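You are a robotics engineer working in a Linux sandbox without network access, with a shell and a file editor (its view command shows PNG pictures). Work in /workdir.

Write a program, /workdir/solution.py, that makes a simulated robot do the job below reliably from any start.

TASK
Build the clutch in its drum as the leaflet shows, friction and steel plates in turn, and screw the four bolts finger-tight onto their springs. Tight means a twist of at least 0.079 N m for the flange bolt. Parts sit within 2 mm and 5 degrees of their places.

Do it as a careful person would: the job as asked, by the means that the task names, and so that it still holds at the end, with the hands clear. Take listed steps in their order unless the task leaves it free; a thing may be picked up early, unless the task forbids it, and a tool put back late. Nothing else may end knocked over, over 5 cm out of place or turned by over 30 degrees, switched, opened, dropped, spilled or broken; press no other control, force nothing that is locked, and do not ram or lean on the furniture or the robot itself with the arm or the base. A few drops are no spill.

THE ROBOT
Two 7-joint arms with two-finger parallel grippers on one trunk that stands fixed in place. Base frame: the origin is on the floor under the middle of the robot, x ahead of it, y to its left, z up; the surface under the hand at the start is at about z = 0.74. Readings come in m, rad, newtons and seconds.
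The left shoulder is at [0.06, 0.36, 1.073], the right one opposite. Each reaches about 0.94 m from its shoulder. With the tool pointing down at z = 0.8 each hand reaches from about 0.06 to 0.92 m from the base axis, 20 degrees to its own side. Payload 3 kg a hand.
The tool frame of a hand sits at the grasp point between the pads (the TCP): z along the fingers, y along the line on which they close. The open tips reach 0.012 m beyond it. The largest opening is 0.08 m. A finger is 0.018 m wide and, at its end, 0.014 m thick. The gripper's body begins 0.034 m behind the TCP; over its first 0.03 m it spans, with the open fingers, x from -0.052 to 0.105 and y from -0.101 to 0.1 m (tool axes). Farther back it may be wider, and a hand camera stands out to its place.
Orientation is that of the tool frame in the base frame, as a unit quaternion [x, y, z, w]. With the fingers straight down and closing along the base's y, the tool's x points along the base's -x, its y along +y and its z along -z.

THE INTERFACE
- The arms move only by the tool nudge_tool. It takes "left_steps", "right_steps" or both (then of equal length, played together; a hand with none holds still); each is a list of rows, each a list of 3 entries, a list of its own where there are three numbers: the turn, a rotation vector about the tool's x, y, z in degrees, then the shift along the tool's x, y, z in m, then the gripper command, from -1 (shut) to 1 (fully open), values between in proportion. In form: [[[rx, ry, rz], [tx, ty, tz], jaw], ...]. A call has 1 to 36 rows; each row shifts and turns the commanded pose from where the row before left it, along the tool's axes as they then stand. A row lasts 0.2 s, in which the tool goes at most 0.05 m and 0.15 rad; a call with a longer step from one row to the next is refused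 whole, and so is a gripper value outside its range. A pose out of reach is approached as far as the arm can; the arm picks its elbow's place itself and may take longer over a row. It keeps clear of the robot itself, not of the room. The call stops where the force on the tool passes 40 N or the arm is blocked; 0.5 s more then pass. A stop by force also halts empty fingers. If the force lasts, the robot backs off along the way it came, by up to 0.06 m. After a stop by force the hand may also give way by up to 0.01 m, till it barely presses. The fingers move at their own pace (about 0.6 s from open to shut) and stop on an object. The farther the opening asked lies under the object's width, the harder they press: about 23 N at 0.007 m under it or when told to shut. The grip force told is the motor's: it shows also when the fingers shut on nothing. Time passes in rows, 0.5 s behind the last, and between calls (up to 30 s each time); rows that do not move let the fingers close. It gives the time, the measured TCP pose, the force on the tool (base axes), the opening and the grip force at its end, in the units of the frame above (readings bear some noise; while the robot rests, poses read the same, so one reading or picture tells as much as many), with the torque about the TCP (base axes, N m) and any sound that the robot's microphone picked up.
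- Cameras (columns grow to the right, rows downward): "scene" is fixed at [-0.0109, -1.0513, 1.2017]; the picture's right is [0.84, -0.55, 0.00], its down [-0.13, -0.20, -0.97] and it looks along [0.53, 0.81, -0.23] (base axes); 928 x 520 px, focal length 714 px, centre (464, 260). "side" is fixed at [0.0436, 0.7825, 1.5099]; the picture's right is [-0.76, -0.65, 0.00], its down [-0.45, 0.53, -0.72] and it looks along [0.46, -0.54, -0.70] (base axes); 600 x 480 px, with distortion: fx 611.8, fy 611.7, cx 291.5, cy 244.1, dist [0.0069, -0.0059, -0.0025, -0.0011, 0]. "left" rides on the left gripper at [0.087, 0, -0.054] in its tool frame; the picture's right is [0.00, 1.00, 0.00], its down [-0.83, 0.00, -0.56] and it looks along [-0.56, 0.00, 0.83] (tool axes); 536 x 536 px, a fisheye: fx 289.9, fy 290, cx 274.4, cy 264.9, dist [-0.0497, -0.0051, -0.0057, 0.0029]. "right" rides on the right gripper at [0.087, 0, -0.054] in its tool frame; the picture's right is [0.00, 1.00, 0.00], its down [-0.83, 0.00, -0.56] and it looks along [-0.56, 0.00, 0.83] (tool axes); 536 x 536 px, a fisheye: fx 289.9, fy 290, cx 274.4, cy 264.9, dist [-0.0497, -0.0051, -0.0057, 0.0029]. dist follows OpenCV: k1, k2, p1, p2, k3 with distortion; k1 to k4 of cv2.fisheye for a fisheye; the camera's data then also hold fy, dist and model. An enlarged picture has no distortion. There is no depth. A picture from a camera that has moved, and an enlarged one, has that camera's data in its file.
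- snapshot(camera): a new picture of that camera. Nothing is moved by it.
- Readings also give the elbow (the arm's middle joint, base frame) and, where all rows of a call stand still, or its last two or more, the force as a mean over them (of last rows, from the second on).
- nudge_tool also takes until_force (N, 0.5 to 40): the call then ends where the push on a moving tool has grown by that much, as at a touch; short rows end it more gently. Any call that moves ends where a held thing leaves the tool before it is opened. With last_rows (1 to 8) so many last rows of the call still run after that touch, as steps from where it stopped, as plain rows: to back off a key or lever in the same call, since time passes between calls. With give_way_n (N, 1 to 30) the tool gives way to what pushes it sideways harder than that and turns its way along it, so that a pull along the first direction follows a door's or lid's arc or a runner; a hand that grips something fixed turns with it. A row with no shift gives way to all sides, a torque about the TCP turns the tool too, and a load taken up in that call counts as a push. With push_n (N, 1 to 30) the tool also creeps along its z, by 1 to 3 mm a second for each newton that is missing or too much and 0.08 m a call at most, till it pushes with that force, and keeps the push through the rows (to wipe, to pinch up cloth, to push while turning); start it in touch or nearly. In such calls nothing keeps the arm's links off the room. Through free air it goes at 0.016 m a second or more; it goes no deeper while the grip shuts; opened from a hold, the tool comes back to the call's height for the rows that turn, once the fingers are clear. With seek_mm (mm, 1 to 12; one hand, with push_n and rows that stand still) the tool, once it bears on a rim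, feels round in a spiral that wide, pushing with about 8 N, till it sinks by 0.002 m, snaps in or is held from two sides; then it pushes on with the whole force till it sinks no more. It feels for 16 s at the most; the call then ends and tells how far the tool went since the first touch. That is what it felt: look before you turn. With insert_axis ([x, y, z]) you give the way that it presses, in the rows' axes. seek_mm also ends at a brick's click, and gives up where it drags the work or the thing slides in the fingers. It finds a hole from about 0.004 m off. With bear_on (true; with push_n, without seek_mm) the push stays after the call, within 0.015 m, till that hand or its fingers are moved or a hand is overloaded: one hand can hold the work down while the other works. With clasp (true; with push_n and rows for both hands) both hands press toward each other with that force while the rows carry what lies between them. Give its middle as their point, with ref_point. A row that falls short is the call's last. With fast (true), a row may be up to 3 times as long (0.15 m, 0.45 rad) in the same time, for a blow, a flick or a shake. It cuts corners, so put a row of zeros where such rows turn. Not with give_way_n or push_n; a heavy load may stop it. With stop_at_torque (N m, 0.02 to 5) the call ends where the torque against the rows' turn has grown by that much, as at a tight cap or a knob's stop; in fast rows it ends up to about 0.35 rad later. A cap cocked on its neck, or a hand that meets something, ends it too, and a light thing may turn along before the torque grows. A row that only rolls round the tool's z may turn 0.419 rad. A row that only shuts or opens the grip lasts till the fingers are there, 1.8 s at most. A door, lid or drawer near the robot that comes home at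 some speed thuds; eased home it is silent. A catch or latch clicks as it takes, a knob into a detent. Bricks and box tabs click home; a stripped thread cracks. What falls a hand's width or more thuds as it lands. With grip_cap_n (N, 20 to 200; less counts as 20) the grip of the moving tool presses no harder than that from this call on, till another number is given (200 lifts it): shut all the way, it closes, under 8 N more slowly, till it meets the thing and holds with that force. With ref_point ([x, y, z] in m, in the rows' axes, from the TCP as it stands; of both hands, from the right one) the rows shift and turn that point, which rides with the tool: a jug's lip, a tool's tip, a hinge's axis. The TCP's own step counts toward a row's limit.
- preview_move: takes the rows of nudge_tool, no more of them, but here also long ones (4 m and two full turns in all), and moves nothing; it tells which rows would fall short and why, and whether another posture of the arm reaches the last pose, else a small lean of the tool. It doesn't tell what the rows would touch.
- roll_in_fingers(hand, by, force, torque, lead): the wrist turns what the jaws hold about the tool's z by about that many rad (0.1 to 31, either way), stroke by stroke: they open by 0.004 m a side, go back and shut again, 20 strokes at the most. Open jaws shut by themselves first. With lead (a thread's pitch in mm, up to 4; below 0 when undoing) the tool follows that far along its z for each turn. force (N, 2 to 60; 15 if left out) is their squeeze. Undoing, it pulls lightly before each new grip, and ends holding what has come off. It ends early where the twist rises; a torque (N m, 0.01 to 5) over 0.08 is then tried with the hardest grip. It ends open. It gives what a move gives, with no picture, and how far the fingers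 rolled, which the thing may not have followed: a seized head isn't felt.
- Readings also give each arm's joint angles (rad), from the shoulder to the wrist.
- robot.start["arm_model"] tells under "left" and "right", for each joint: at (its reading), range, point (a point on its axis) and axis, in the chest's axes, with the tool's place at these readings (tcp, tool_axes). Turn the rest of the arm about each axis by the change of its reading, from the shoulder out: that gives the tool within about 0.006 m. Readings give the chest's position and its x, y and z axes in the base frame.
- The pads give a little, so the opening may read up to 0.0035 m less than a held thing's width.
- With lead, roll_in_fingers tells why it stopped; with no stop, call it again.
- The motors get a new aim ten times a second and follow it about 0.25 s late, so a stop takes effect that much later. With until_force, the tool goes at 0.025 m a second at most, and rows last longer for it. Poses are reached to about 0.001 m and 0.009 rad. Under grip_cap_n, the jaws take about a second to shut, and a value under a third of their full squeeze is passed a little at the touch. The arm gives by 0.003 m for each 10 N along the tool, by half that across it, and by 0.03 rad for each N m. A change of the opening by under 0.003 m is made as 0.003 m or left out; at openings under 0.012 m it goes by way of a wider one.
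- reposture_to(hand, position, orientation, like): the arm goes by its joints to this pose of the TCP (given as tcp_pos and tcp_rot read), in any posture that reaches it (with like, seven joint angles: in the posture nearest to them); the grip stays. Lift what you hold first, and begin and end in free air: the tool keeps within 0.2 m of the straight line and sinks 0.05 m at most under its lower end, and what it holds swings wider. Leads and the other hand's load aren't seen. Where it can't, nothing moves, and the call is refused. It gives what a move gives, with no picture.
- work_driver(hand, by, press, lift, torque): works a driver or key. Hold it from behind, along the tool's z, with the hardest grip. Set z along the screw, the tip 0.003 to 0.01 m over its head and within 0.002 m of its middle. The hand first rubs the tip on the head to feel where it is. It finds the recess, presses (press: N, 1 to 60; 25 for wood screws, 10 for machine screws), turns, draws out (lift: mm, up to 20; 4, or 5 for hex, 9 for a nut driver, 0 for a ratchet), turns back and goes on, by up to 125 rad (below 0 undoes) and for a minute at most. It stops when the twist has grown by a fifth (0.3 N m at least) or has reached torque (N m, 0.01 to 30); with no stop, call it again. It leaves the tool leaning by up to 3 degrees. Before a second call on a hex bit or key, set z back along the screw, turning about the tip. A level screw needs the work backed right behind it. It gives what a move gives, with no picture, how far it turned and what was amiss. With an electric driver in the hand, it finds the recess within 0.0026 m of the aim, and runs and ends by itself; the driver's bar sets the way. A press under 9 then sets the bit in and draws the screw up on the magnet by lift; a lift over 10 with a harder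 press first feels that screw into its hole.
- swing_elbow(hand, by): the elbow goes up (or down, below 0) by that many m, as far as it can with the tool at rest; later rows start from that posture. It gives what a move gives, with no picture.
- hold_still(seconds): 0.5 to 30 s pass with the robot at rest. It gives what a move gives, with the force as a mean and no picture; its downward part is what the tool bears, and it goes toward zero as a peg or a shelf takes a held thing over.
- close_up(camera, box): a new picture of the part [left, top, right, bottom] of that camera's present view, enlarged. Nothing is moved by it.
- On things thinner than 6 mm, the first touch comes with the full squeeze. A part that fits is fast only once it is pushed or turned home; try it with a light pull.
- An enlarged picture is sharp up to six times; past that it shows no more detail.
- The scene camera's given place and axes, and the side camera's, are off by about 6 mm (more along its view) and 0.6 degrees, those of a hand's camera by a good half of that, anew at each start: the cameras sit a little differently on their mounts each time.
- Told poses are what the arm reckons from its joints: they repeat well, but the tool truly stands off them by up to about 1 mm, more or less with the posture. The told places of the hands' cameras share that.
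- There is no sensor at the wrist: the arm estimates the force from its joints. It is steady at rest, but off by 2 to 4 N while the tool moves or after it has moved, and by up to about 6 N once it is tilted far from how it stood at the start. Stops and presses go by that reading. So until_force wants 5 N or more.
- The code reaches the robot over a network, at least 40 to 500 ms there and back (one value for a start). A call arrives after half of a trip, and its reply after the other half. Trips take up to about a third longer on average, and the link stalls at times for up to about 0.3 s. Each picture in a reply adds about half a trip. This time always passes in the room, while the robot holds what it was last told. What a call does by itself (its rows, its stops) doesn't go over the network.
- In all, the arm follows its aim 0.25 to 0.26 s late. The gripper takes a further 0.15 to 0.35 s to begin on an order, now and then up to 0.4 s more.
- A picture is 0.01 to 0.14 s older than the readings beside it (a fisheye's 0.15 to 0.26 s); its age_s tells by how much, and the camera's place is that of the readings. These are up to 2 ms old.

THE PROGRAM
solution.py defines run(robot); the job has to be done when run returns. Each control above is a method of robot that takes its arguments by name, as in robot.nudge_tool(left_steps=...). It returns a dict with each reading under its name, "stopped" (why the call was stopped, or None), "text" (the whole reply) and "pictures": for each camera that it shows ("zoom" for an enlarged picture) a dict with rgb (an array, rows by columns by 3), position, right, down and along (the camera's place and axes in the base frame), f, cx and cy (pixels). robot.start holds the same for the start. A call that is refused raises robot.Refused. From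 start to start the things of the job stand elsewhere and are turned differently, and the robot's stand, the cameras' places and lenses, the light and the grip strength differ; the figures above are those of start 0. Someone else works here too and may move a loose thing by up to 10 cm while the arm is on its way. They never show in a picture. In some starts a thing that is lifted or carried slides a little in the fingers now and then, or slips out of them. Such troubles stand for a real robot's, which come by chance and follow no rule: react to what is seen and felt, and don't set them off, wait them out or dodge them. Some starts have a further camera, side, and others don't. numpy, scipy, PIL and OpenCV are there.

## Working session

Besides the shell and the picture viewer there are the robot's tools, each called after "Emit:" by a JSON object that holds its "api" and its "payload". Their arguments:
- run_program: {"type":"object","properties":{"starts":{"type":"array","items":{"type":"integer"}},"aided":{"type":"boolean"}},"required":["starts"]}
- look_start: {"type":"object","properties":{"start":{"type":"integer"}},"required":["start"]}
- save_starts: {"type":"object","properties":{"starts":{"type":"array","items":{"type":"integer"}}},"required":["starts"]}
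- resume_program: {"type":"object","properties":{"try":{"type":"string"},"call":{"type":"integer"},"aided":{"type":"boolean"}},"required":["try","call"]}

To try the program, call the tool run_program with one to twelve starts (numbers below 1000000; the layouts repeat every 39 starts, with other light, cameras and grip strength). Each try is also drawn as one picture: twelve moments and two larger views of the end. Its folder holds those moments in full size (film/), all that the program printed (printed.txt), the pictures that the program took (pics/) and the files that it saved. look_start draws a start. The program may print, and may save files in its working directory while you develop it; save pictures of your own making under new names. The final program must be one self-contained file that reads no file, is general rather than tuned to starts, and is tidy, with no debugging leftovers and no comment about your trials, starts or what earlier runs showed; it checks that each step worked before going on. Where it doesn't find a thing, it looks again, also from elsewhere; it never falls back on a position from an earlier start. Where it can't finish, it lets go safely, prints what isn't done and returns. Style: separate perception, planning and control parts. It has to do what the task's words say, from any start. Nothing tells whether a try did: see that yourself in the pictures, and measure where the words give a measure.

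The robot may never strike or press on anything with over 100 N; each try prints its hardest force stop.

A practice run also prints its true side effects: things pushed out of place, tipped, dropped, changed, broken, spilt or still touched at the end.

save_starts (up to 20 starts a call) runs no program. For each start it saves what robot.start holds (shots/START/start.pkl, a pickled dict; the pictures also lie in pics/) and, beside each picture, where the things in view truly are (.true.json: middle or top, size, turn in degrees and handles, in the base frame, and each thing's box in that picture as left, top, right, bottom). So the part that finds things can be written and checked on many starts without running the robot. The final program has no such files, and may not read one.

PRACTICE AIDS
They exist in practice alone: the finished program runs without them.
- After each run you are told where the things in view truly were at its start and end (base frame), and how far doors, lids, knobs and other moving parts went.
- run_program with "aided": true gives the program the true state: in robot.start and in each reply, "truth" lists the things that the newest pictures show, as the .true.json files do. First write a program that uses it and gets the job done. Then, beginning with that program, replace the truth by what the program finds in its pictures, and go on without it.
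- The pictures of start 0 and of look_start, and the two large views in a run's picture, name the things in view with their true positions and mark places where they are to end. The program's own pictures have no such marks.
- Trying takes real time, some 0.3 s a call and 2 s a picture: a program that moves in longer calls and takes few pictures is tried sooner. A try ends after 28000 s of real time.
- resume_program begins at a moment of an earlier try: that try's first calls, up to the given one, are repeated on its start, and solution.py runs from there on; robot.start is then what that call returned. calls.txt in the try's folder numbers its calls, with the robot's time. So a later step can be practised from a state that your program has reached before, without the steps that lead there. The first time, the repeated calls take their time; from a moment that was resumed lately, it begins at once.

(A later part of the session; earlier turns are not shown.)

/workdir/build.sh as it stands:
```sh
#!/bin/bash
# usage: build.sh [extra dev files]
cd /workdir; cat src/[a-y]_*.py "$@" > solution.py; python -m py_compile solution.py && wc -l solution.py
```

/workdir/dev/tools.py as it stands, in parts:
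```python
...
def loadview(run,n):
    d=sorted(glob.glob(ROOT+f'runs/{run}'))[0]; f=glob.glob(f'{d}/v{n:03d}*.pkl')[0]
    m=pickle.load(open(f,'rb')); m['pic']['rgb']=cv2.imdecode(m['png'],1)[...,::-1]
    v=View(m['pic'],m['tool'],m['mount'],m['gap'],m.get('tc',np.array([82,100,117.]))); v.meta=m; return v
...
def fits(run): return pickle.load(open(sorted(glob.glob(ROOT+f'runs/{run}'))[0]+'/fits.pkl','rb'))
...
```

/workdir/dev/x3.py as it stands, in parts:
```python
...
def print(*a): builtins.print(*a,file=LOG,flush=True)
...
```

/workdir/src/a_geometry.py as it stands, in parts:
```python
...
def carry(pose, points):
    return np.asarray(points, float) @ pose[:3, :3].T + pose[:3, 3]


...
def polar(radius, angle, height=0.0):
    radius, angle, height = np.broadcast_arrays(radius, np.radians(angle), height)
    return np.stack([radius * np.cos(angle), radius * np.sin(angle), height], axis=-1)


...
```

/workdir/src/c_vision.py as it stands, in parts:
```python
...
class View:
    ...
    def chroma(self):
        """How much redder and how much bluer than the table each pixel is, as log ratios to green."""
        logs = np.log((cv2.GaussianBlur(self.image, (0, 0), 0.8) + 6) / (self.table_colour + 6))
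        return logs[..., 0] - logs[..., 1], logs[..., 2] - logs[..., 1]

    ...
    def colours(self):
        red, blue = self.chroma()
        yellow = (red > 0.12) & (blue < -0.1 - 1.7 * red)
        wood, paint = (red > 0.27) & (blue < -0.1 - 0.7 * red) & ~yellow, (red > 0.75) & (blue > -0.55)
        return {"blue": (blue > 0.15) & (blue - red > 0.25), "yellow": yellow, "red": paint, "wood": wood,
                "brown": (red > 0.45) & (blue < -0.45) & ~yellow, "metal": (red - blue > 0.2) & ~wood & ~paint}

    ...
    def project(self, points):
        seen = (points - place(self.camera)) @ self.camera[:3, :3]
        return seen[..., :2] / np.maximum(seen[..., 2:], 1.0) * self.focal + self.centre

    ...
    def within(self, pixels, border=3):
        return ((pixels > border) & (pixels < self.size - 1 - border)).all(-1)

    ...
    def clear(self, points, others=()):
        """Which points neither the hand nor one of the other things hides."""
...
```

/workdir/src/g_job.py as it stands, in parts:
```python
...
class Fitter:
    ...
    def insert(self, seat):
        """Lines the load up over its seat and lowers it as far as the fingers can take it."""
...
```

```bash
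cd /workdir; cat dev/debug.py; cat dev/noscrew.py; cat dev/tools.py; cat dev/brief.sh; cat dev/lg.sh
```

```text
import pickle, time as _time, traceback
np.set_printoptions(precision=1, suppress=True, linewidth=200)
_LOG = open('log.txt', 'w'); _N = [0, 0]; _TR = [None]
def _f(x): return f'{x:.2f}' if isinstance(x, (float, np.floating)) else '(' + ' '.join(f'{v:.1f}' for v in x.ravel()) + ')' if isinstance(x, np.ndarray) else x
def log(*a): print(f'c{_N[1]}', *map(_f, a), file=_LOG, flush=True)
def six(T): return np.r_[place(T), rotation_of(T)]
def pos(T): return np.r_[place(T), heading(T), lean(T)]
def _save(v, pic, mount, side):
    v.n = _N[0]; _N[0] += 1
    pickle.dump(dict(pic=pic, png=cv2.imencode('.png', np.uint8(np.clip(v.rgb, 0, 255))[..., ::-1])[1], tool=v.tool, mount=mount, gap=v.gap, side=side, tc=v.table_colour, truth=_TR[0]), open(f'v{v.n:03d}.pkl', 'wb'))
def _wrap(cls, name, after=None, before=None):
    old = getattr(cls, name) if cls else globals()[name]
    def new(*a, **k):
        if before: before(*a, **k)
        r = old(*a, **k)
        if after: after(r, *a, **k)
        return r
    setattr(cls, name, new) if cls else globals().__setitem__(name, new)
_pic = lambda v: dict(f=v.focal, cx=v.centre[0] + .5, cy=v.centre[1] + .5)
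_wrap(Arm, 'look', lambda v, s, *a: _save(v, _pic(v), s.mount, s.side))
_wrap(Lookout, 'overhead_view', lambda v, s, arm, *a: _save(v, _pic(v), inverse(v.tool) @ v.camera, arm.side))
_FITS = []; _Q = [0]
def _true(th):
    c = [t for t in (_TR[0] or []) if isinstance(t, dict) and th.shape.name in t.get('name', '') and 'centre' in t]
    if not c: return ''
    t = min(c, key=lambda t: length(np.array(t['centre']) * 1000 - th.middle)); d = th.middle - np.array(t['centre']) * 1000
    return f"err{_f(d)} T{t.get('tilt')}" if length(d) < 30 else ''
def _fit(r, shape, guesses, offsets, step, views, *a, **k):
    if not _Q[0]: log('    fit', len(_FITS), shape.name[:6], [v.n for v in views], pos(r.pose), 's', r.support, _true(r))
    _FITS.append((shape.name, r.pose, [v.n for v in views], r.support, guesses[len(guesses) // 2])); pickle.dump(_FITS, open('fits.pkl', 'wb'))
_wrap(None, 'locate', _fit)
for _n in ('find_small_parts', 'find_large_parts', 'find_rails', 'find_boards', 'find_again'): _wrap(None, _n, lambda *a, **k: _Q.__setitem__(0, 0), lambda *a, **k: _Q.__setitem__(0, 1))
_wrap(Arm, 'calibrate', lambda r, s: log('cal', s.side, r, six(s.mount @ inverse(CAMERA_MOUNT))))
_wrap(Arm, 'feel_to', lambda r, s, g, *a: log('    feel', s.side[0], 'miss', place(s.pose) - place(g), 'F', s.read('wrist_force'), 'j', s.read('joint angles')))
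_wrap(Arm, 'seek', lambda r, s, *a: log('    seek', place(s.pose), s.read('wrist_force')), lambda s, *a: log('    seek from', place(s.pose)))
_wrap(Lookout, 'survey', lambda r, s, *a: log('SURVEY level', s.scene.level, 'rails', len(s.scene.rails), *[f'{t.shape.name[:3]}({t.middle[0]:.0f},{t.middle[1]:.0f},L{lean(t.pose):.0f},{t.support:.2f})' for t in s.scene.loose]))
_wrap(Fitter, 'pick', lambda r, s, arm, t: log('    held gap', arm.gap), lambda s, arm, t: log('  pick', t.thing.shape.name[:3], arm.side, 'cost', t.cost, 'grasp', t.grasp.cost, 'w', t.grasp.width, 'firm' * t.grasp.firm, 'seat' * int(t.to_seat), pos(t.start @ t.grasp.tool @ DOWN), '->', pos(t.goal @ t.grasp.tool @ DOWN)))
_H = [None]
_wrap(Load, 'check', lambda r, s: log('    slid', np.r_[place(s.hold) - place(_H[0]), rotation_of(s.hold @ inverse(_H[0]))]), lambda s: _H.__setitem__(0, s.hold))
_wrap(None, 'find_clutch', lambda r, sc, *a: sc.built and log('    play', ' '.join(f'{x:.2f}' for x in pos(sc.built[0].seat)[[0, 1, 3]])))
_wrap(Fitter, 'ease_down', None, lambda s, t: log('  EASE', pos(t.pose), 'high', bearing(-axis(t.pose))))
_wrap(Fitter, 'let_go', None, lambda s, arm, t: log('    let go', pos(t.pose), 'tool', pos(arm.pose @ DOWN)[3:]))
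def _state(s):
    sc = s.scene; T = lambda t: t and (t.shape.name, t.pose, t.support, t.seat)
    d = {k: [T(t) for t in v] if k != 'boards' and isinstance(v, list) else T(v) if isinstance(v, Thing) else v for k, v in vars(sc).items()}
    pickle.dump((d, [(a.mount, a.table_colour, a.opening, a.untwisted) for a in s.hands.arms]), open(f'state{_N[1]}.pkl', 'wb'))
def _restore(s, blob):
    d, arms = pickle.loads(blob); S = {x.name: x for x in globals().values() if isinstance(x, Shape)}; T = lambda t: Thing(S[t[0]], *t[1:])
    for k, v in d.items(): setattr(s.scene, k, [T(t) for t in v] if k != 'boards' and isinstance(v, list) else T(v) if isinstance(v, tuple) else v)
    for a, x in zip(s.hands.arms, arms): a.mount, a.table_colour, a.opening, a.untwisted = (x + (False,))[:4]
_wrap(Job, 'fit_part', None, lambda s, shape: (_state(s), log('PART', len(s.scene.built), shape.name, 't', s.hands.left.robot.last['time'], 'cpu', _time.process_time())))
_wrap(None, 'find_twist', lambda r, *a: log('twist', r))
_wrap(Job, 'settle', lambda r, s, **k: log('  seated', not s.pending))
_wrap(Job, 'work', lambda r, s: log('DONE left', len(r), 't', s.hands.left.robot.last['time']))
_STATE = None
_init = Job.__init__
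def _init2(s, robot):
    if _STATE: _N[1] = _STATE[0]
    _init(s, Spy(robot))
    if _STATE: _restore(s, _STATE[1])
Job.__init__ = _init2
_wrap(Setback, '__init__', lambda r, s, *a: log('SETBACK', *a))
class Spy:
    def __init__(s, robot):
        s.robot = robot; s.start = s.last = dict(robot.start); s.Refused = robot.Refused
        if 'left' not in s.start['pictures'] or 'left_tcp_pos' not in s.start:
            r = {h: s.snapshot(camera=h) for h in ('left', 'right')}
            s.start = {**s.start, **s.hold_still(seconds=0.5), 'pictures': {h: r[h]['pictures'][h] for h in r}}
    def __getattr__(s, name):
        def call(**k):
            _N[1] += 1
            try: r = getattr(s.robot, name)(**k)
            except s.Refused as e: log('REFUSED', name, e); raise
            if 'time' in r: s.last = r
            if r.get('truth'): _TR[0] = r['truth']
            extra = {a: b for a, b in r.items() if b is not None and a not in ('pictures', 'text', 'truth', 'time') and not any(w in a for w in ('tcp_', 'joint', 'elbow', 'chest', '_torque', 'wrist', 'finger_gap', 'grasp_force'))}
            if r.get('stopped') or name == 'roll_in_fingers' or 'seek_mm' in k or any('sound' in x or 'heard' in x for x in r): log('    !', name, extra)
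            return r
        return call
_run = run
def run(robot):
    try: _run(robot)
    except Exception: log('CRASH', traceback.format_exc()[-900:]); print('CRASH')
_wrap(None, 'find_strays', lambda r, v, *a: r and log('  strays', v.n, *r))
_wrap(None, 'find_leaning_parts', lambda r, vs, sh, spot: log('  leaning', [v.n for v in vs], spot, *[f'{t.shape.name[:3]}{_f(pos(t.pose))}{t.support:.2f}' for t in r]))
BOLT_HOME = 77.2
Arm.screw = lambda s, *a: 'torque asked'
Job.PATIENCE = 5
import sys,os,glob,pickle,json,time
ROOT='/workdir/'
for f in sorted(glob.glob(ROOT+'src/[a-y]_*.py')): exec(compile(open(f).read(),f,'exec'))
np.set_printoptions(precision=2,suppress=True,linewidth=200)
def oldview(f,mount=CAMERA_MOUNT):
    d=pickle.load(open(ROOT+f,'rb'))
    cam=shift(d['position']*1000); cam[:3,:3]=Rotation.from_matrix(np.array([d['right'],d['down'],d['along']]).T).as_matrix()
    return View(d,cam@inverse(CAMERA_MOUNT),mount,d['gap']*1000,np.array([82,100,117.]))
def loadview(run,n):
    d=sorted(glob.glob(ROOT+f'runs/{run}'))[0]; f=glob.glob(f'{d}/v{n:03d}*.pkl')[0]
    m=pickle.load(open(f,'rb')); m['pic']['rgb']=cv2.imdecode(m['png'],1)[...,::-1]
    v=View(m['pic'],m['tool'],m['mount'],m['gap'],m.get('tc',np.array([82,100,117.]))); v.meta=m; return v
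def six(T): return np.r_[place(T),rotation_of(T)]
def draw(v,things=(),k=1.5,gain=1.3,others=(),pts=None,rot=True):
    im=cv2.resize(cv2.convertScaleAbs(v.image[...,::-1],alpha=gain),None,fx=k,fy=k,interpolation=cv2.INTER_CUBIC)
    sets=[v.edges_of(t.shape,t.pose,[o for o in others if o is not t])[0] for t in things]+([] if pts is None else [pts])
    for P,c in zip(sets,itertools.cycle([(0,255,0),(0,0,255),(255,255,0),(255,0,255),(0,255,255)])):
        for u in v.project(P): cv2.circle(im,tuple(int(x) for x in np.clip((u+.5)*k*16-8,-1e6,1e6)),13,c,-1,cv2.LINE_AA,4)
    return im[::-1,::-1].copy() if rot else im
def sheet(ims,cols,out='/tmp/a.png'):
    ims=list(ims); ims+=[ims[0]*0]*(-len(ims)%cols)
    cv2.imwrite(out,np.vstack([np.hstack(ims[i:i+cols]) for i in range(0,len(ims),cols)]))
def pos(T): return np.r_[place(T), heading(T), lean(T)]
SH={s.name:s for s in list(globals().values()) if isinstance(s,Shape)}
def fits(run): return pickle.load(open(sorted(glob.glob(ROOT+f'runs/{run}'))[0]+'/fits.pkl','rb'))
def loadscene(run,call):
    d,arms=pickle.load(open(ROOT+f'runs/{run}/state{call}.pkl','rb')); sc=Scene(); T=lambda t:Thing(SH[t[0]],*t[1:])
    for k,v in d.items(): setattr(sc,k,[T(t) for t in v] if k!='boards' and isinstance(v,list) else T(v) if isinstance(v,tuple) else v)
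    return sc
def states(run): return sorted(int(f.split('state')[-1][:-4]) for f in glob.glob(ROOT+f'runs/{run}/state*.pkl'))
def reaches(): 
    st=pickle.load(open(ROOT+'shots/0/start.pkl','rb')); return [Reach(st,s) for s in('left','right')]
def tell(t):
    if not t: return 'NONE'
    a,b=t.start@t.grasp.tool@DOWN,t.goal@t.grasp.tool@DOWN
    return f"{t.thing.shape.name[:3]}({t.thing.middle[0]:.0f},{t.thing.middle[1]:.0f},L{lean(t.thing.pose):.0f}) {t.side[0]} c{t.cost:.1f} g{t.grasp.cost:.1f} w{t.grasp.width:.0f} {heading(a):.0f}/{lean(a):.0f}->{heading(b):.0f}/{lean(b):.0f} "+('seat' if t.to_seat else f'rest{lean(t.goal):.0f}')
#!/bin/bash
for r in "$@"; do echo "== $r"; grep -E "PART|seek from|SETBACK|EASE|pick |CRASH|DONE|SURVEY|REFUSED" /workdir/runs/$r/log.txt | awk '
$2=="PART"{printf "| %s#%s ",substr($4,1,3),$3; next}
$2=="pick"{ if($6>9 || $4=="right" && $3!="pre") printf "%s:%s:c%.0f%s%s ",$3,substr($4,1,1),$6,($0~/firm/?"":"GRAB"),($0~/seat/?"":">rest"); next}
$2=="seek"{printf "seek "; next}
$2=="EASE"{printf "EASE@%s ",$1; next}
$2=="SURVEY"{printf "survey(%d) ",NF-6; next}
$2=="SETBACK"{ if($0~/left the tool|slipped out/) printf "DROP@%s ",$1; else {c=$1; $1="";$2=""; printf "[%s%s] ",c,substr($0,2,70)}; next}
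{printf "%s ",$0}'; echo; done
#!/bin/bash
# usage: lg.sh run from_regex [to_regex]
awk -v a="$2" -v b="${3:-ZZZZ}" '$0~a{p=1} p&&$0~b{exit} p' /workdir/runs/$1/log.txt | sed -E "s/ j \(.*//; s/ +/ /g; s/\{'stopped': .stopped in row//; s/; the commanded.*//" | cut -c1-${W:-150} | awk '{k=$1 $2 $4 $5; if($2=="fit" && k==pk){prev=$0} else {if(NR>1)print prev; prev=$0}; pk=k} END{print prev}'
```

```bash
cd /workdir; cat > /tmp/br.py <<'E'
import sys; sys.path.insert(0,'dev')
from tools import *
for d in sorted(glob.glob('runs/02[0-2]_start*')):
    run=d[5:]
    try: F=fits(run)
    except Exception: continue
    out={'friction plate':[], 'steel plate':[]}; seen=set()
    for name,pose,vs,sup,g in F:
        if name in out and sup>0.6 and (vs[0],name) not in seen and len(vs)>=1:
            seen.add((vs[0],name))
            v=loadview(run,vs[0])
            if v.table_colour is None: continue
            red,blue=v.chroma()
            face=carry(pose,polar(49,np.arange(0,360,2.3),2)); face=face[v.clear(face)]
            px=v.project(face); px=px[v.within(px)].round().astype(int)
            r,b=red[px[:,1],px[:,0]],blue[px[:,1],px[:,0]]
            out[name].append([((r>t)&(b<-0.45)).mean() for t in (0.45,0.5,0.53)])
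    print(run,'fric min',np.min(out['friction plate'],0) if out['friction plate'] else None,'med',np.median(out['friction plate'],0) if out['friction plate'] else None,'steel max',np.max(out['steel plate'],0) if out['steel plate'] else None,flush=True)
E
python /tmp/br.py
```

```text
020_start9 fric min None med None steel max [0. 0. 0.]
021_start10 fric min [0.78 0.78 0.75] med [0.81 0.79 0.77] steel max [0. 0. 0.]
021_start11 fric min [0.59 0.59 0.55] med [0.83 0.81 0.79] steel max [0. 0. 0.]
021_start13 fric min [0.61 0.6  0.59] med [0.81 0.81 0.78] steel max [0. 0. 0.]
021_start26 fric min [0.62 0.62 0.58] med [0.78 0.77 0.75] steel max [0. 0. 0.]
021_start37 fric min [0.59 0.58 0.55] med [0.78 0.78 0.76] steel max [0. 0. 0.]
021_start4 fric min [0. 0. 0.] med [0.81 0.8  0.76] steel max [0. 0. 0.]
021_start5 fric min [0.61 0.6  0.59] med [0.81 0.79 0.77] steel max [0. 0. 0.]
021_start9 fric min [0.62 0.61 0.59] med [0.81 0.79 0.76] steel max [0. 0. 0.]
022_start19 fric min [0.57 0.56 0.54] med [0.78 0.78 0.75] steel max [0. 0. 0.]
022_start32 fric min [0.6  0.59 0.55] med [0.78 0.77 0.75] steel max [0. 0. 0.]
022_start33 fric min [0.66 0.62 0.6 ] med [0.8  0.8  0.77] steel max [0. 0. 0.]
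022_start43 fric min [0.78 0.77 0.75] med [0.82 0.8  0.77] steel max [0. 0. 0.]
022_start49 fric min [0.64 0.61 0.59] med [0.82 0.8  0.78] steel max [0. 0. 0.]
022_start50 fric min [0.73 0.72 0.68] med [0.82 0.8  0.79] steel max [0. 0. 0.]
022_start54 fric min [0.59 0.59 0.57] med [0.82 0.82 0.8 ] steel max [0. 0. 0.]
022_start59 fric min [0.54 0.54 0.5 ] med [0.8  0.79 0.77] steel max [0. 0. 0.]
```

```bash
cd /workdir; sed -i 's/"brown": (red > 0.45)/"brown": (red > 0.52)/' src/c_vision.py; sed -i "s/Arm.screw = lambda s, \*a: 'torque asked'/Arm.screw = lambda s, *a: (0, 1)/" dev/noscrew.py; ./build.sh dev/debug.py
```

```text
1946 solution.py
```

Emit:
{"api": "run_program", "payload": {"starts": [6,7,8,12,14,16,17,18]}}

```text
start 6: the program ran to its end; ended at 1928 s after 561 calls; force stops 0; side effects: none; picture: runs/024_start6/film.png
truly, at the start (base frame, m): splined hub middle [0.575, 0.125, 0.763], turned -78.0 degrees; brown friction plate middle [0.596, 0.289, 0.758], turned -92.0 degrees; steel plate middle [0.596, -0.226, 0.758], turned -85.0 degrees; brown friction plate middle [0.602, 0.437, 0.758], turned -78.0 degrees; steel plate middle [0.596, -0.367, 0.758], turned -75.0 degrees; brown friction plate middle [0.748, 0.283, 0.758], turned -64.0 degrees; steel plate middle [0.748, -0.226, 0.758], turned -65.0 degrees; brown friction plate middle [0.754, 0.43, 0.758], turned -50.0 degrees; webbed pressure plate middle [0.748, -0.366, 0.76], turned -70.0 degrees; lifter pin middle [0.649, 0.02, 0.753], turned -8.0 degrees; blue spring middle [0.803, 0.123, 0.761], turned 125.0 degrees; blue spring middle [0.387, 0.035, 0.753], turned -170.0 degrees; blue spring middle [0.464, 0.116, 0.753], turned -39.0 degrees; blue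 spring middle [0.471, 0.075, 0.753], turned 91.0 degrees; flange bolt middle [0.449, -0.081, 0.754], turned 120.0 degrees; flange bolt middle [0.82, -0.083, 0.754], turned 161.0 degrees
truly, at the end (base frame, m): splined hub middle [0.747, 0.05, 0.797], turned -90.0 degrees; brown friction plate middle [0.747, 0.05, 0.784], turned 0.0 degrees; steel plate middle [0.747, 0.05, 0.782], turned 0.0 degrees; brown friction plate middle [0.747, 0.05, 0.793], turned 0.0 degrees; steel plate middle [0.747, 0.05, 0.791], turned -179.0 degrees; brown friction plate middle [0.747, 0.05, 0.779], turned -134.0 degrees; steel plate middle [0.748, 0.05, 0.786], turned -149.0 degrees; brown friction plate middle [0.747, 0.05, 0.788], turned -135.0 degrees; webbed pressure plate middle [0.747, 0.05, 0.806], turned -90.0 degrees; lifter pin middle [0.747, 0.05, 0.804], turned -5.0 degrees; blue spring middle [0.767, 0.031, 0.817], turned 111.0 degrees; blue spring middle [0.766, 0.069, 0.817], turned -172.0 degrees; blue spring middle [0.728, 0.069, 0.817], turned -83.0 degrees; blue spring middle [0.728, 0.031, 0.817], turned 86.0 degrees; flange bolt middle [0.766, 0.031, 0.826], turned 138.0 degrees; flange bolt middle [0.766, 0.069, 0.826], turned 139.0 degrees
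The clutch is built and its four bolts are tight.

start 7: the program ran to its end; ended at 1962 s after 645 calls; force stops 0; side effects: none; picture: runs/024_start7/film.png
truly, at the start (base frame, m): splined hub middle [0.568, 0.338, 0.763], turned -87.0 degrees; brown friction plate middle [0.594, 0.509, 0.758], turned -92.0 degrees; steel plate middle [0.606, 0.016, 0.758], turned -85.0 degrees; brown friction plate middle [0.6, 0.657, 0.758], turned -78.0 degrees; steel plate middle [0.606, -0.125, 0.758], turned -75.0 degrees; brown friction plate middle [0.746, 0.503, 0.758], turned -64.0 degrees; steel plate middle [0.758, 0.016, 0.758], turned -65.0 degrees; brown friction plate middle [0.752, 0.65, 0.758], turned -50.0 degrees; webbed pressure plate middle [0.828, -0.185, 0.757], turned 115.0 degrees; lifter pin middle [0.488, 0.21, 0.753], turned -87.0 degrees; blue spring middle [0.667, 0.126, 0.753], turned 116.0 degrees; blue spring middle [0.73, 0.129, 0.753], turned -124.0 degrees; blue spring middle [0.723, 0.38, 0.753], turned -132.0 degrees; blue spring middle [0.647, 0.17, 0.753], turned 155.0 degrees; flange bolt middle [0.471, 0.305, 0.754], turned -134.0 degrees; flange bolt middle [0.562, 0.187, 0.763], turned -39.0 degrees
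truly, at the end (base frame, m): splined hub middle [0.747, 0.25, 0.797], turned -90.0 degrees; brown friction plate middle [0.747, 0.25, 0.779], turned -180.0 degrees; steel plate middle [0.747, 0.251, 0.782], turned 0.0 degrees; brown friction plate middle [0.747, 0.25, 0.788], turned 0.0 degrees; steel plate middle [0.747, 0.25, 0.791], turned 0.0 degrees; brown friction plate middle [0.747, 0.25, 0.793], turned -135.0 degrees; steel plate middle [0.747, 0.25, 0.786], turned 30.0 degrees; brown friction plate middle [0.747, 0.25, 0.784], turned -135.0 degrees; webbed pressure plate middle [0.747, 0.25, 0.806], turned 90.0 degrees; lifter pin middle [0.747, 0.25, 0.804], turned -89.0 degrees; blue spring middle [0.728, 0.231, 0.817], turned 106.0 degrees; blue spring middle [0.766, 0.231, 0.817], turned -54.0 degrees; blue spring middle [0.765, 0.269, 0.817], turned -97.0 degrees; blue spring middle [0.727, 0.268, 0.817], turned 152.0 degrees; flange bolt middle [0.766, 0.269, 0.826], turned -147.0 degrees; flange bolt middle [0.766, 0.231, 0.826], turned -41.0 degrees
Setback: a part slipped out of the right hand.
Setback: a part slipped out of the left hand.
The clutch is built and its four bolts are tight.

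start 8: the program ran to its end; ended at 1981 s after 591 calls; force stops 0; side effects: none; picture: runs/024_start8/film.png
truly, at the start (base frame, m): splined hub middle [0.575, 0.175, 0.763], turned -78.0 degrees; brown friction plate middle [0.601, 0.351, 0.758], turned -93.0 degrees; steel plate middle [0.585, -0.138, 0.758], turned -84.0 degrees; brown friction plate middle [0.61, 0.499, 0.758], turned -79.0 degrees; steel plate middle [0.587, -0.279, 0.758], turned -74.0 degrees; brown friction plate middle [0.753, 0.342, 0.758], turned -65.0 degrees; steel plate middle [0.737, -0.135, 0.758], turned -64.0 degrees; brown friction plate middle [0.762, 0.489, 0.758], turned -51.0 degrees; webbed pressure plate middle [0.784, -0.32, 0.76], turned -20.0 degrees; lifter pin middle [0.697, 0.203, 0.753], turned -169.0 degrees; blue spring middle [0.482, 0.282, 0.753], turned 110.0 degrees; blue spring middle [0.466, 0.059, 0.753], turned -42.0 degrees; blue spring middle [0.798, 0.041, 0.761], turned -27.0 degrees; blue spring middle [0.672, -0.032, 0.753], turned 50.0 degrees; flange bolt middle [0.47, -0.183, 0.754], turned -123.0 degrees; flange bolt middle [0.809, -0.033, 0.754], turned 166.0 degrees
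truly, at the end (base frame, m): splined hub middle [0.747, 0.1, 0.797], turned -1.0 degrees; brown friction plate middle [0.747, 0.1, 0.779], turned 0.0 degrees; steel plate middle [0.747, 0.101, 0.782], turned -1.0 degrees; brown friction plate middle [0.747, 0.1, 0.788], turned 0.0 degrees; steel plate middle [0.747, 0.1, 0.791], turned -1.0 degrees; brown friction plate middle [0.747, 0.1, 0.793], turned -136.0 degrees; steel plate middle [0.747, 0.101, 0.786], turned -60.0 degrees; brown friction plate middle [0.747, 0.1, 0.784], turned -135.0 degrees; webbed pressure plate middle [0.746, 0.1, 0.806], turned -1.0 degrees; lifter pin middle [0.746, 0.1, 0.804], turned -128.0 degrees; blue spring middle [0.765, 0.081, 0.817], turned 108.0 degrees; blue spring middle [0.727, 0.082, 0.817], turned -38.0 degrees; blue spring middle [0.727, 0.12, 0.817], turned 8.0 degrees; blue spring middle [0.765, 0.119, 0.817], turned 36.0 degrees; flange bolt middle [0.766, 0.081, 0.826], turned -102.0 degrees; flange bolt middle [0.766, 0.119, 0.826], turned 165.0 degrees
The clutch is built and its four bolts are tight.

start 12: the program ran to its end; ended at 2450 s after 774 calls; force stops 0; side effects: none; picture: runs/024_start12/film.png
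truly, at the start (base frame, m): splined hub middle [0.551, 0.329, 0.763], turned 3.0 degrees; brown friction plate middle [0.606, 0.481, 0.758], turned -90.0 degrees; steel plate middle [0.597, 0.002, 0.758], turned -86.0 degrees; brown friction plate middle [0.606, 0.629, 0.758], turned -76.0 degrees; steel plate middle [0.594, -0.138, 0.758], turned -76.0 degrees; brown friction plate middle [0.758, 0.481, 0.758], turned -62.0 degrees; steel plate middle [0.749, -0.001, 0.758], turned -66.0 degrees; brown friction plate middle [0.758, 0.629, 0.758], turned -48.0 degrees; webbed pressure plate middle [0.766, -0.22, 0.759], turned 127.0 degrees; lifter pin middle [0.741, 0.329, 0.761], turned 114.0 degrees; blue spring middle [0.479, 0.087, 0.753], turned -3.0 degrees; blue spring middle [0.668, 0.151, 0.753], turned -110.0 degrees; blue spring middle [0.668, 0.266, 0.761], turned 112.0 degrees; blue spring middle [0.452, 0.46, 0.753], turned -79.0 degrees; flange bolt middle [0.786, 0.123, 0.754], turned -51.0 degrees; flange bolt middle [0.694, 0.367, 0.754], turned -28.0 degrees
truly, at the end (base frame, m): splined hub middle [0.747, 0.25, 0.797], turned 90.0 degrees; brown friction plate middle [0.747, 0.25, 0.779], turned -180.0 degrees; steel plate middle [0.747, 0.25, 0.782], turned 0.0 degrees; brown friction plate middle [0.747, 0.25, 0.788], turned 0.0 degrees; steel plate middle [0.747, 0.25, 0.791], turned 31.0 degrees; brown friction plate middle [0.747, 0.25, 0.793], turned -135.0 degrees; steel plate middle [0.747, 0.25, 0.786], turned 30.0 degrees; brown friction plate middle [0.747, 0.25, 0.784], turned -135.0 degrees; webbed pressure plate middle [0.747, 0.25, 0.806], turned 180.0 degrees; lifter pin middle [0.747, 0.25, 0.804], turned -155.0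 degrees; blue spring middle [0.728, 0.27, 0.817], turned -3.0 degrees; blue spring middle [0.728, 0.231, 0.817], turned -126.0 degrees; blue spring middle [0.766, 0.269, 0.817], turned 118.0 degrees; blue spring middle [0.766, 0.23, 0.817], turned -82.0 degrees; flange bolt middle [0.766, 0.269, 0.826], turned -31.0 degrees; flange bolt middle [0.728, 0.231, 0.826], turned -71.0 degrees
Setback: a part slipped out of the left hand.
Setback: the fingers met something on their way to the friction plate.
Setback: the fingers met something on their way to the friction plate.
Setback: a part slipped out of the left hand.
The clutch is built and its four bolts are tight.

start 14: the program ran to its end; ended at 2329 s after 660 calls; force stops 0; side effects: none; picture: runs/024_start14/film.png
truly, at the start (base frame, m): splined hub middle [0.581, 0.194, 0.763], turned -90.0 degrees; brown friction plate middle [0.599, 0.337, 0.758], turned -90.0 degrees; steel plate middle [0.606, -0.134, 0.758], turned -85.0 degrees; brown friction plate middle [0.6, 0.485, 0.758], turned -76.0 degrees; steel plate middle [0.606, -0.275, 0.758], turned -75.0 degrees; brown friction plate middle [0.751, 0.336, 0.758], turned -62.0 degrees; steel plate middle [0.758, -0.134, 0.758], turned -65.0 degrees; brown friction plate middle [0.752, 0.484, 0.758], turned -48.0 degrees; webbed pressure plate middle [0.817, -0.298, 0.76], turned 178.0 degrees; lifter pin middle [0.775, 0.175, 0.761], turned -43.0 degrees; blue spring middle [0.661, 0.219, 0.753], turned -72.0 degrees; blue spring middle [0.458, -0.057, 0.753], turned 167.0 degrees; blue spring middle [0.695, -0.012, 0.753], turned 41.0 degrees; blue spring middle [0.705, 0.029, 0.761], turned -1.0 degrees; flange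 bolt middle [0.811, 0.005, 0.754], turned 151.0 degrees; flange bolt middle [0.489, 0.357, 0.754], turned 84.0 degrees
truly, at the end (base frame, m): splined hub middle [0.747, 0.101, 0.797], turned 0.0 degrees; brown friction plate middle [0.747, 0.1, 0.784], turned 1.0 degrees; steel plate middle [0.748, 0.1, 0.782], turned 0.0 degrees; brown friction plate middle [0.747, 0.1, 0.779], turned 0.0 degrees; steel plate middle [0.748, 0.1, 0.791], turned -90.0 degrees; brown friction plate middle [0.747, 0.1, 0.788], turned -135.0 degrees; steel plate middle [0.747, 0.101, 0.786], turned -60.0 degrees; brown friction plate middle [0.747, 0.1, 0.793], turned -135.0 degrees; webbed pressure plate middle [0.747, 0.101, 0.806], turned 179.0 degrees; lifter pin middle [0.747, 0.101, 0.804], turned -91.0 degrees; blue spring middle [0.728, 0.12, 0.817], turned -72.0 degrees; blue spring middle [0.728, 0.082, 0.817], turned 162.0 degrees; blue spring middle [0.766, 0.119, 0.817], turned 6.0 degrees; blue spring middle [0.766, 0.081, 0.817], turned 151.0 degrees; flange bolt middle [0.767, 0.119, 0.826], turned 32.0 degrees; flange bolt middle [0.728, 0.12, 0.826], turned -28.0 degrees
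Setback: a part slipped out of the left hand.
Setback: the fingers did not close on the spring.
The clutch is built and its four bolts are tight.

start 16: the program ran to its end; ended at 1923 s after 583 calls; force stops 0; side effects: none; picture: runs/024_start16/film.png
truly, at the start (base frame, m): splined hub middle [0.444, 0.236, 0.763], turned -5.0 degrees; brown friction plate middle [0.592, 0.478, 0.758], turned -96.0 degrees; steel plate middle [0.602, -0.04, 0.758], turned -88.0 degrees; brown friction plate middle [0.608, 0.625, 0.758], turned -82.0 degrees; steel plate middle [0.593, -0.18, 0.758], turned -78.0 degrees; brown friction plate middle [0.743, 0.461, 0.758], turned -68.0 degrees; steel plate middle [0.753, -0.049, 0.758], turned -69.0 degrees; brown friction plate middle [0.759, 0.608, 0.758], turned -54.0 degrees; webbed pressure plate middle [0.798, -0.251, 0.758], turned 1.0 degrees; lifter pin middle [0.631, 0.063, 0.762], turned 96.0 degrees; blue spring middle [0.476, 0.062, 0.753], turned 60.0 degrees; blue spring middle [0.748, 0.066, 0.753], turned -155.0 degrees; blue spring middle [0.553, 0.238, 0.753], turned 25.0 degrees; blue spring middle [0.793, 0.067, 0.753], turned -65.0 degrees; flange bolt middle [0.785, 0.125, 0.762], turned -147.0 degrees; flange bolt middle [0.684, 0.106, 0.754], turned -79.0 degrees
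truly, at the end (base frame, m): splined hub middle [0.747, 0.2, 0.797], turned -90.0 degrees; brown friction plate middle [0.747, 0.2, 0.779], turned -180.0 degrees; steel plate middle [0.747, 0.2, 0.782], turned -1.0 degrees; brown friction plate middle [0.747, 0.2, 0.788], turned -180.0 degrees; steel plate middle [0.747, 0.2, 0.791], turned 0.0 degrees; brown friction plate middle [0.747, 0.2, 0.793], turned -90.0 degrees; steel plate middle [0.748, 0.2, 0.786], turned 31.0 degrees; brown friction plate middle [0.747, 0.201, 0.784], turned -135.0 degrees; webbed pressure plate middle [0.747, 0.199, 0.806], turned 0.0 degrees; lifter pin middle [0.747, 0.2, 0.804], turned 96.0 degrees; blue spring middle [0.728, 0.181, 0.817], turned 57.0 degrees; blue spring middle [0.766, 0.219, 0.817], turned 156.0 degrees; blue spring middle [0.728, 0.219, 0.817], turned 25.0 degrees; blue spring middle [0.766, 0.18, 0.817], turned -32.0 degrees; flange bolt middle [0.766, 0.219, 0.826], turned 46.0 degrees; flange bolt middle [0.728, 0.181, 0.826], turned -177.0 degrees
The clutch is built and its four bolts are tight.

start 17: the program ran to its end; ended at 2136 s after 858 calls; force stops 0; side effects: none; picture: runs/024_start17/film.png
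truly, at the start (base frame, m): splined hub middle [0.617, 0.177, 0.763], turned -81.0 degrees; brown friction plate middle [0.652, 0.342, 0.758], turned -93.0 degrees; steel plate middle [0.656, -0.134, 0.758], turned -85.0 degrees; brown friction plate middle [0.659, 0.49, 0.758], turned -79.0 degrees; steel plate middle [0.656, -0.275, 0.758], turned -75.0 degrees; brown friction plate middle [0.804, 0.335, 0.758], turned -65.0 degrees; steel plate middle [0.808, -0.134, 0.758], turned -65.0 degrees; brown friction plate middle [0.811, 0.483, 0.758], turned -51.0 degrees; webbed pressure plate middle [0.823, -0.304, 0.76], turned 164.0 degrees; lifter pin middle [0.524, -0.091, 0.753], turned 142.0 degrees; blue spring middle [0.534, 0.289, 0.753], turned -32.0 degrees; blue spring middle [0.642, 0.071, 0.762], turned -109.0 degrees; blue spring middle [0.509, 0.026, 0.753], turned 178.0 degrees; blue spring middle [0.836, 0.03, 0.761], turned 171.0 degrees; flange bolt middle [0.795, 0.005, 0.754], turned -16.0 degrees; flange bolt middle [0.735, -0.007, 0.754], turned -38.0 degrees
truly, at the end (base frame, m): splined hub middle [0.797, 0.1, 0.797], turned -90.0 degrees; brown friction plate middle [0.797, 0.1, 0.784], turned 0.0 degrees; steel plate middle [0.797, 0.1, 0.782], turned -91.0 degrees; brown friction plate middle [0.797, 0.1, 0.793], turned 0.0 degrees; steel plate middle [0.797, 0.1, 0.791], turned 0.0 degrees; brown friction plate middle [0.797, 0.1, 0.788], turned -135.0 degrees; steel plate middle [0.798, 0.1, 0.786], turned -61.0 degrees; brown friction plate middle [0.797, 0.1, 0.779], turned -135.0 degrees; webbed pressure plate middle [0.797, 0.101, 0.806], turned 180.0 degrees; lifter pin middle [0.798, 0.1, 0.804], turned 142.0 degrees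; blue spring middle [0.778, 0.081, 0.818], turned -35.0 degrees; blue spring middle [0.816, 0.119, 0.818], turned -108.0 degrees; blue spring middle [0.778, 0.12, 0.818], turned 177.0 degrees; blue spring middle [0.836, 0.03, 0.761], turned 171.0 degrees; flange bolt middle [0.38, 0.159, 0.754], turned 119.0 degrees; flange bolt middle [0.735, -0.007, 0.754], turned -38.0 degrees
Setback: a part slipped out of the left hand.
Setback: the spring cannot be brought to the drum.
Setback: the spring cannot be brought to the drum.
Setback: the spring cannot be brought to the drum.
Setback: the spring cannot be brought to the drum.
Setback: the spring cannot be brought to the drum.
Setback: the spring cannot be brought to the drum.
Setback: the spring cannot be brought to the drum.
Setback: the spring cannot be brought to the drum.
Not fitted: spring, bolt, bolt, bolt, bolt.

start 18: the program ran to its end; ended at 2767 s after 871 calls; force stops 1, the hardest at 40 N; side effects: none; picture: runs/024_start18/film.png
truly, at the start (base frame, m): splined hub middle [0.485, 0.219, 0.763], turned -100.0 degrees; brown friction plate middle [0.589, 0.444, 0.758], turned -89.0 degrees; steel plate middle [0.613, -0.061, 0.758], turned -83.0 degrees; brown friction plate middle [0.588, 0.592, 0.758], turned -75.0 degrees; steel plate middle [0.618, -0.202, 0.758], turned -73.0 degrees; brown friction plate middle [0.741, 0.446, 0.758], turned -61.0 degrees; steel plate middle [0.765, -0.056, 0.758], turned -63.0 degrees; brown friction plate middle [0.74, 0.594, 0.758], turned -47.0 degrees; webbed pressure plate middle [0.802, -0.24, 0.76], turned -119.0 degrees; lifter pin middle [0.756, 0.276, 0.761], turned 28.0 degrees; blue spring middle [0.843, 0.084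, 0.753], turned 42.0 degrees; blue spring middle [0.74, 0.08, 0.753], turned -30.0 degrees; blue spring middle [0.638, 0.267, 0.753], turned -93.0 degrees; blue spring middle [0.623, 0.305, 0.753], turned 89.0 degrees; flange bolt middle [0.527, 0.047, 0.754], turned 81.0 degrees; flange bolt middle [0.783, 0.08, 0.754], turned -39.0 degrees
truly, at the end (base frame, m): splined hub middle [0.797, 0.2, 0.797], turned -90.0 degrees; brown friction plate middle [0.797, 0.2, 0.779], turned -90.0 degrees; steel plate middle [0.797, 0.2, 0.782], turned 0.0 degrees; brown friction plate middle [0.797, 0.2, 0.793], turned 0.0 degrees; steel plate middle [0.797, 0.2, 0.791], turned 0.0 degrees; brown friction plate middle [0.797, 0.2, 0.788], turned -135.0 degrees; steel plate middle [0.797, 0.2, 0.786], turned 31.0 degrees; brown friction plate middle [0.797, 0.2, 0.784], turned -135.0 degrees; webbed pressure plate middle [0.797, 0.2, 0.806], turned -90.0 degrees; lifter pin middle [0.797, 0.2, 0.804], turned 90.0 degrees; blue spring middle [0.816, 0.181, 0.817], turned 118.0 degrees; blue spring middle [0.816, 0.219, 0.817], turned -65.0 degrees; blue spring middle [0.778, 0.181, 0.817], turned -99.0 degrees; blue spring middle [0.778, 0.219, 0.817], turned 118.0 degrees; flange bolt middle [0.816, 0.181, 0.826], turned 69.0 degrees; flange bolt middle [0.816, 0.22, 0.826], turned -112.0 degrees
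Setback: a part slipped out of the left hand.
Setback: the fingers lost the bolt.
Setback: a part slipped out of the left hand.
Setback: a part slipped out of the left hand.
Setback: the bolt has moved.
Setback: a part slipped out of the left hand.
Setback: a part slipped out of the left hand.
The clutch is built and its four bolts are tight.
```

```bash
cd /workdir; dev/brief.sh $(ls runs | grep ^024)
```

```text
== 024_start12
survey(18) | hub#0 bol:l:c10>rest | fri#1 | ste#2 DROP@c140 survey(16) | ste#2 EASE@c205 EASE@c216 | fri#3 | ste#4 | fri#5 | ste#6 | fri#7 [c337 the fingers met something on their way to the friction plate] survey(11) | fri#7 [c377 the fingers met something on their way to the friction plate] survey(11) | fri#7 DROP@c416 survey(11) | fri#7 | lif#8 | pre#9 pre:r:c10>rest | spr#10 | spr#11 | spr#12 | spr#13 | bol#14 | bol#15 | bol#16 | bol#17 c774 DONE left 0 t 2449.70 
== 024_start14
survey(18) | hub#0 | fri#1 | ste#2 DROP@c111 survey(16) | ste#2 | fri#3 | ste#4 ste:r:c6 EASE@c226 | fri#5 | ste#6 ste:r:c10 | fri#7 | lif#8 | pre#9 | spr#10 [c378 the fingers did not close on the spring] survey(8) | spr#10 | spr#11 | spr#12 | spr#13 | bol#14 | bol#15 | bol#16 | bol#17 bol:l:c11 c660 DONE left 0 t 2328.60 
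== 024_start16
survey(18) | hub#0 | fri#1 | ste#2 EASE@c129 | fri#3 | ste#4 EASE@c190 | fri#5 | ste#6 ste:l:c9 | fri#7 | lif#8 seek | pre#9 pre:r:c10>rest | spr#10 | spr#11 | spr#12 | spr#13 | bol#14 | bol#15 | bol#16 | bol#17 c583 DONE left 0 t 1923.40 
== 024_start17
survey(18) | hub#0 | fri#1 DROP@c85 survey(17) | fri#1 | ste#2 | fri#3 | ste#4 ste:r:c11>rest | fri#5 | ste#6 ste:r:c13 EASE@c329 | fri#7 | lif#8 | pre#9 pre:r:c10>rest | spr#10 | spr#11 | spr#12 | spr#13 bol:l:c16>rest [c540 the spring cannot be brought to the drum] survey(5) | spr#13 [c580 the spring cannot be brought to the drum] survey(5) | spr#13 [c645 the spring cannot be brought to the drum] survey(5) | spr#13 [c685 the spring cannot be brought to the drum] survey(5) | spr#13 [c721 the spring cannot be brought to the drum] survey(5) | spr#13 [c782 the spring cannot be brought to the drum] survey(5) | spr#13 [c818 the spring cannot be brought to the drum] survey(5) | spr#13 [c854 the spring cannot be brought to the drum] c858 DONE left 5 t 2135.90 
== 024_start18
survey(18) | hub#0 | fri#1 DROP@c84 survey(17) | fri#1 fri:l:c10 | ste#2 | fri#3 | ste#4 | fri#5 | ste#6 | fri#7 | lif#8 | pre#9 pre:r:c10>rest | spr#10 | spr#11 | spr#12 | spr#13 spr:l:c10 | bol#14 [c508 the fingers lost the bolt] DROP@c510 | bol#15 | bol#16 DROP@c577 survey(2) | bol#16 | bol#17 [c651 the bolt has moved] survey(1) | bol#17 bol:l:c33GRAB>rest DROP@c700 survey(1) | bol#17 bol:l:c38GRAB>rest bol:l:c47>rest bol:l:c16 DROP@c785 survey(1) | bol#17 bol:l:c18 c871 DONE left 0 t 2767.00 
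== 024_start6
survey(18) | hub#0 | fri#1 | ste#2 | fri#3 | ste#4 ste:r:c4 | fri#5 | ste#6 ste:r:c11 | fri#7 | lif#8 | pre#9 | spr#10 | spr#11 | spr#12 | spr#13 | bol#14 | bol#15 | bol#16 | bol#17 bol:r:c7 c561 DONE left 0 t 1927.80 
== 024_start7
survey(18) | hub#0 | fri#1 | ste#2 | fri#3 | ste#4 | fri#5 | ste#6 ste:l:c9 | fri#7 | lif#8 | pre#9 pre:r:c12>rest DROP@c290 survey(9) | pre#9 DROP@c340 survey(9) | pre#9 | spr#10 | spr#11 | spr#12 | spr#13 | bol#14 | bol#15 | bol#16 | bol#17 c645 DONE left 0 t 1962.10 
== 024_start8
survey(18) | hub#0 spr:l:c18>rest | fri#1 | ste#2 | fri#3 | ste#4 ste:r:c5 | fri#5 | ste#6 ste:l:c10 | fri#7 | lif#8 | pre#9 | spr#10 | spr#11 | spr#12 | spr#13 | bol#14 | bol#15 | bol#16 | bol#17 c591 DONE left 0 t 1980.70 
```

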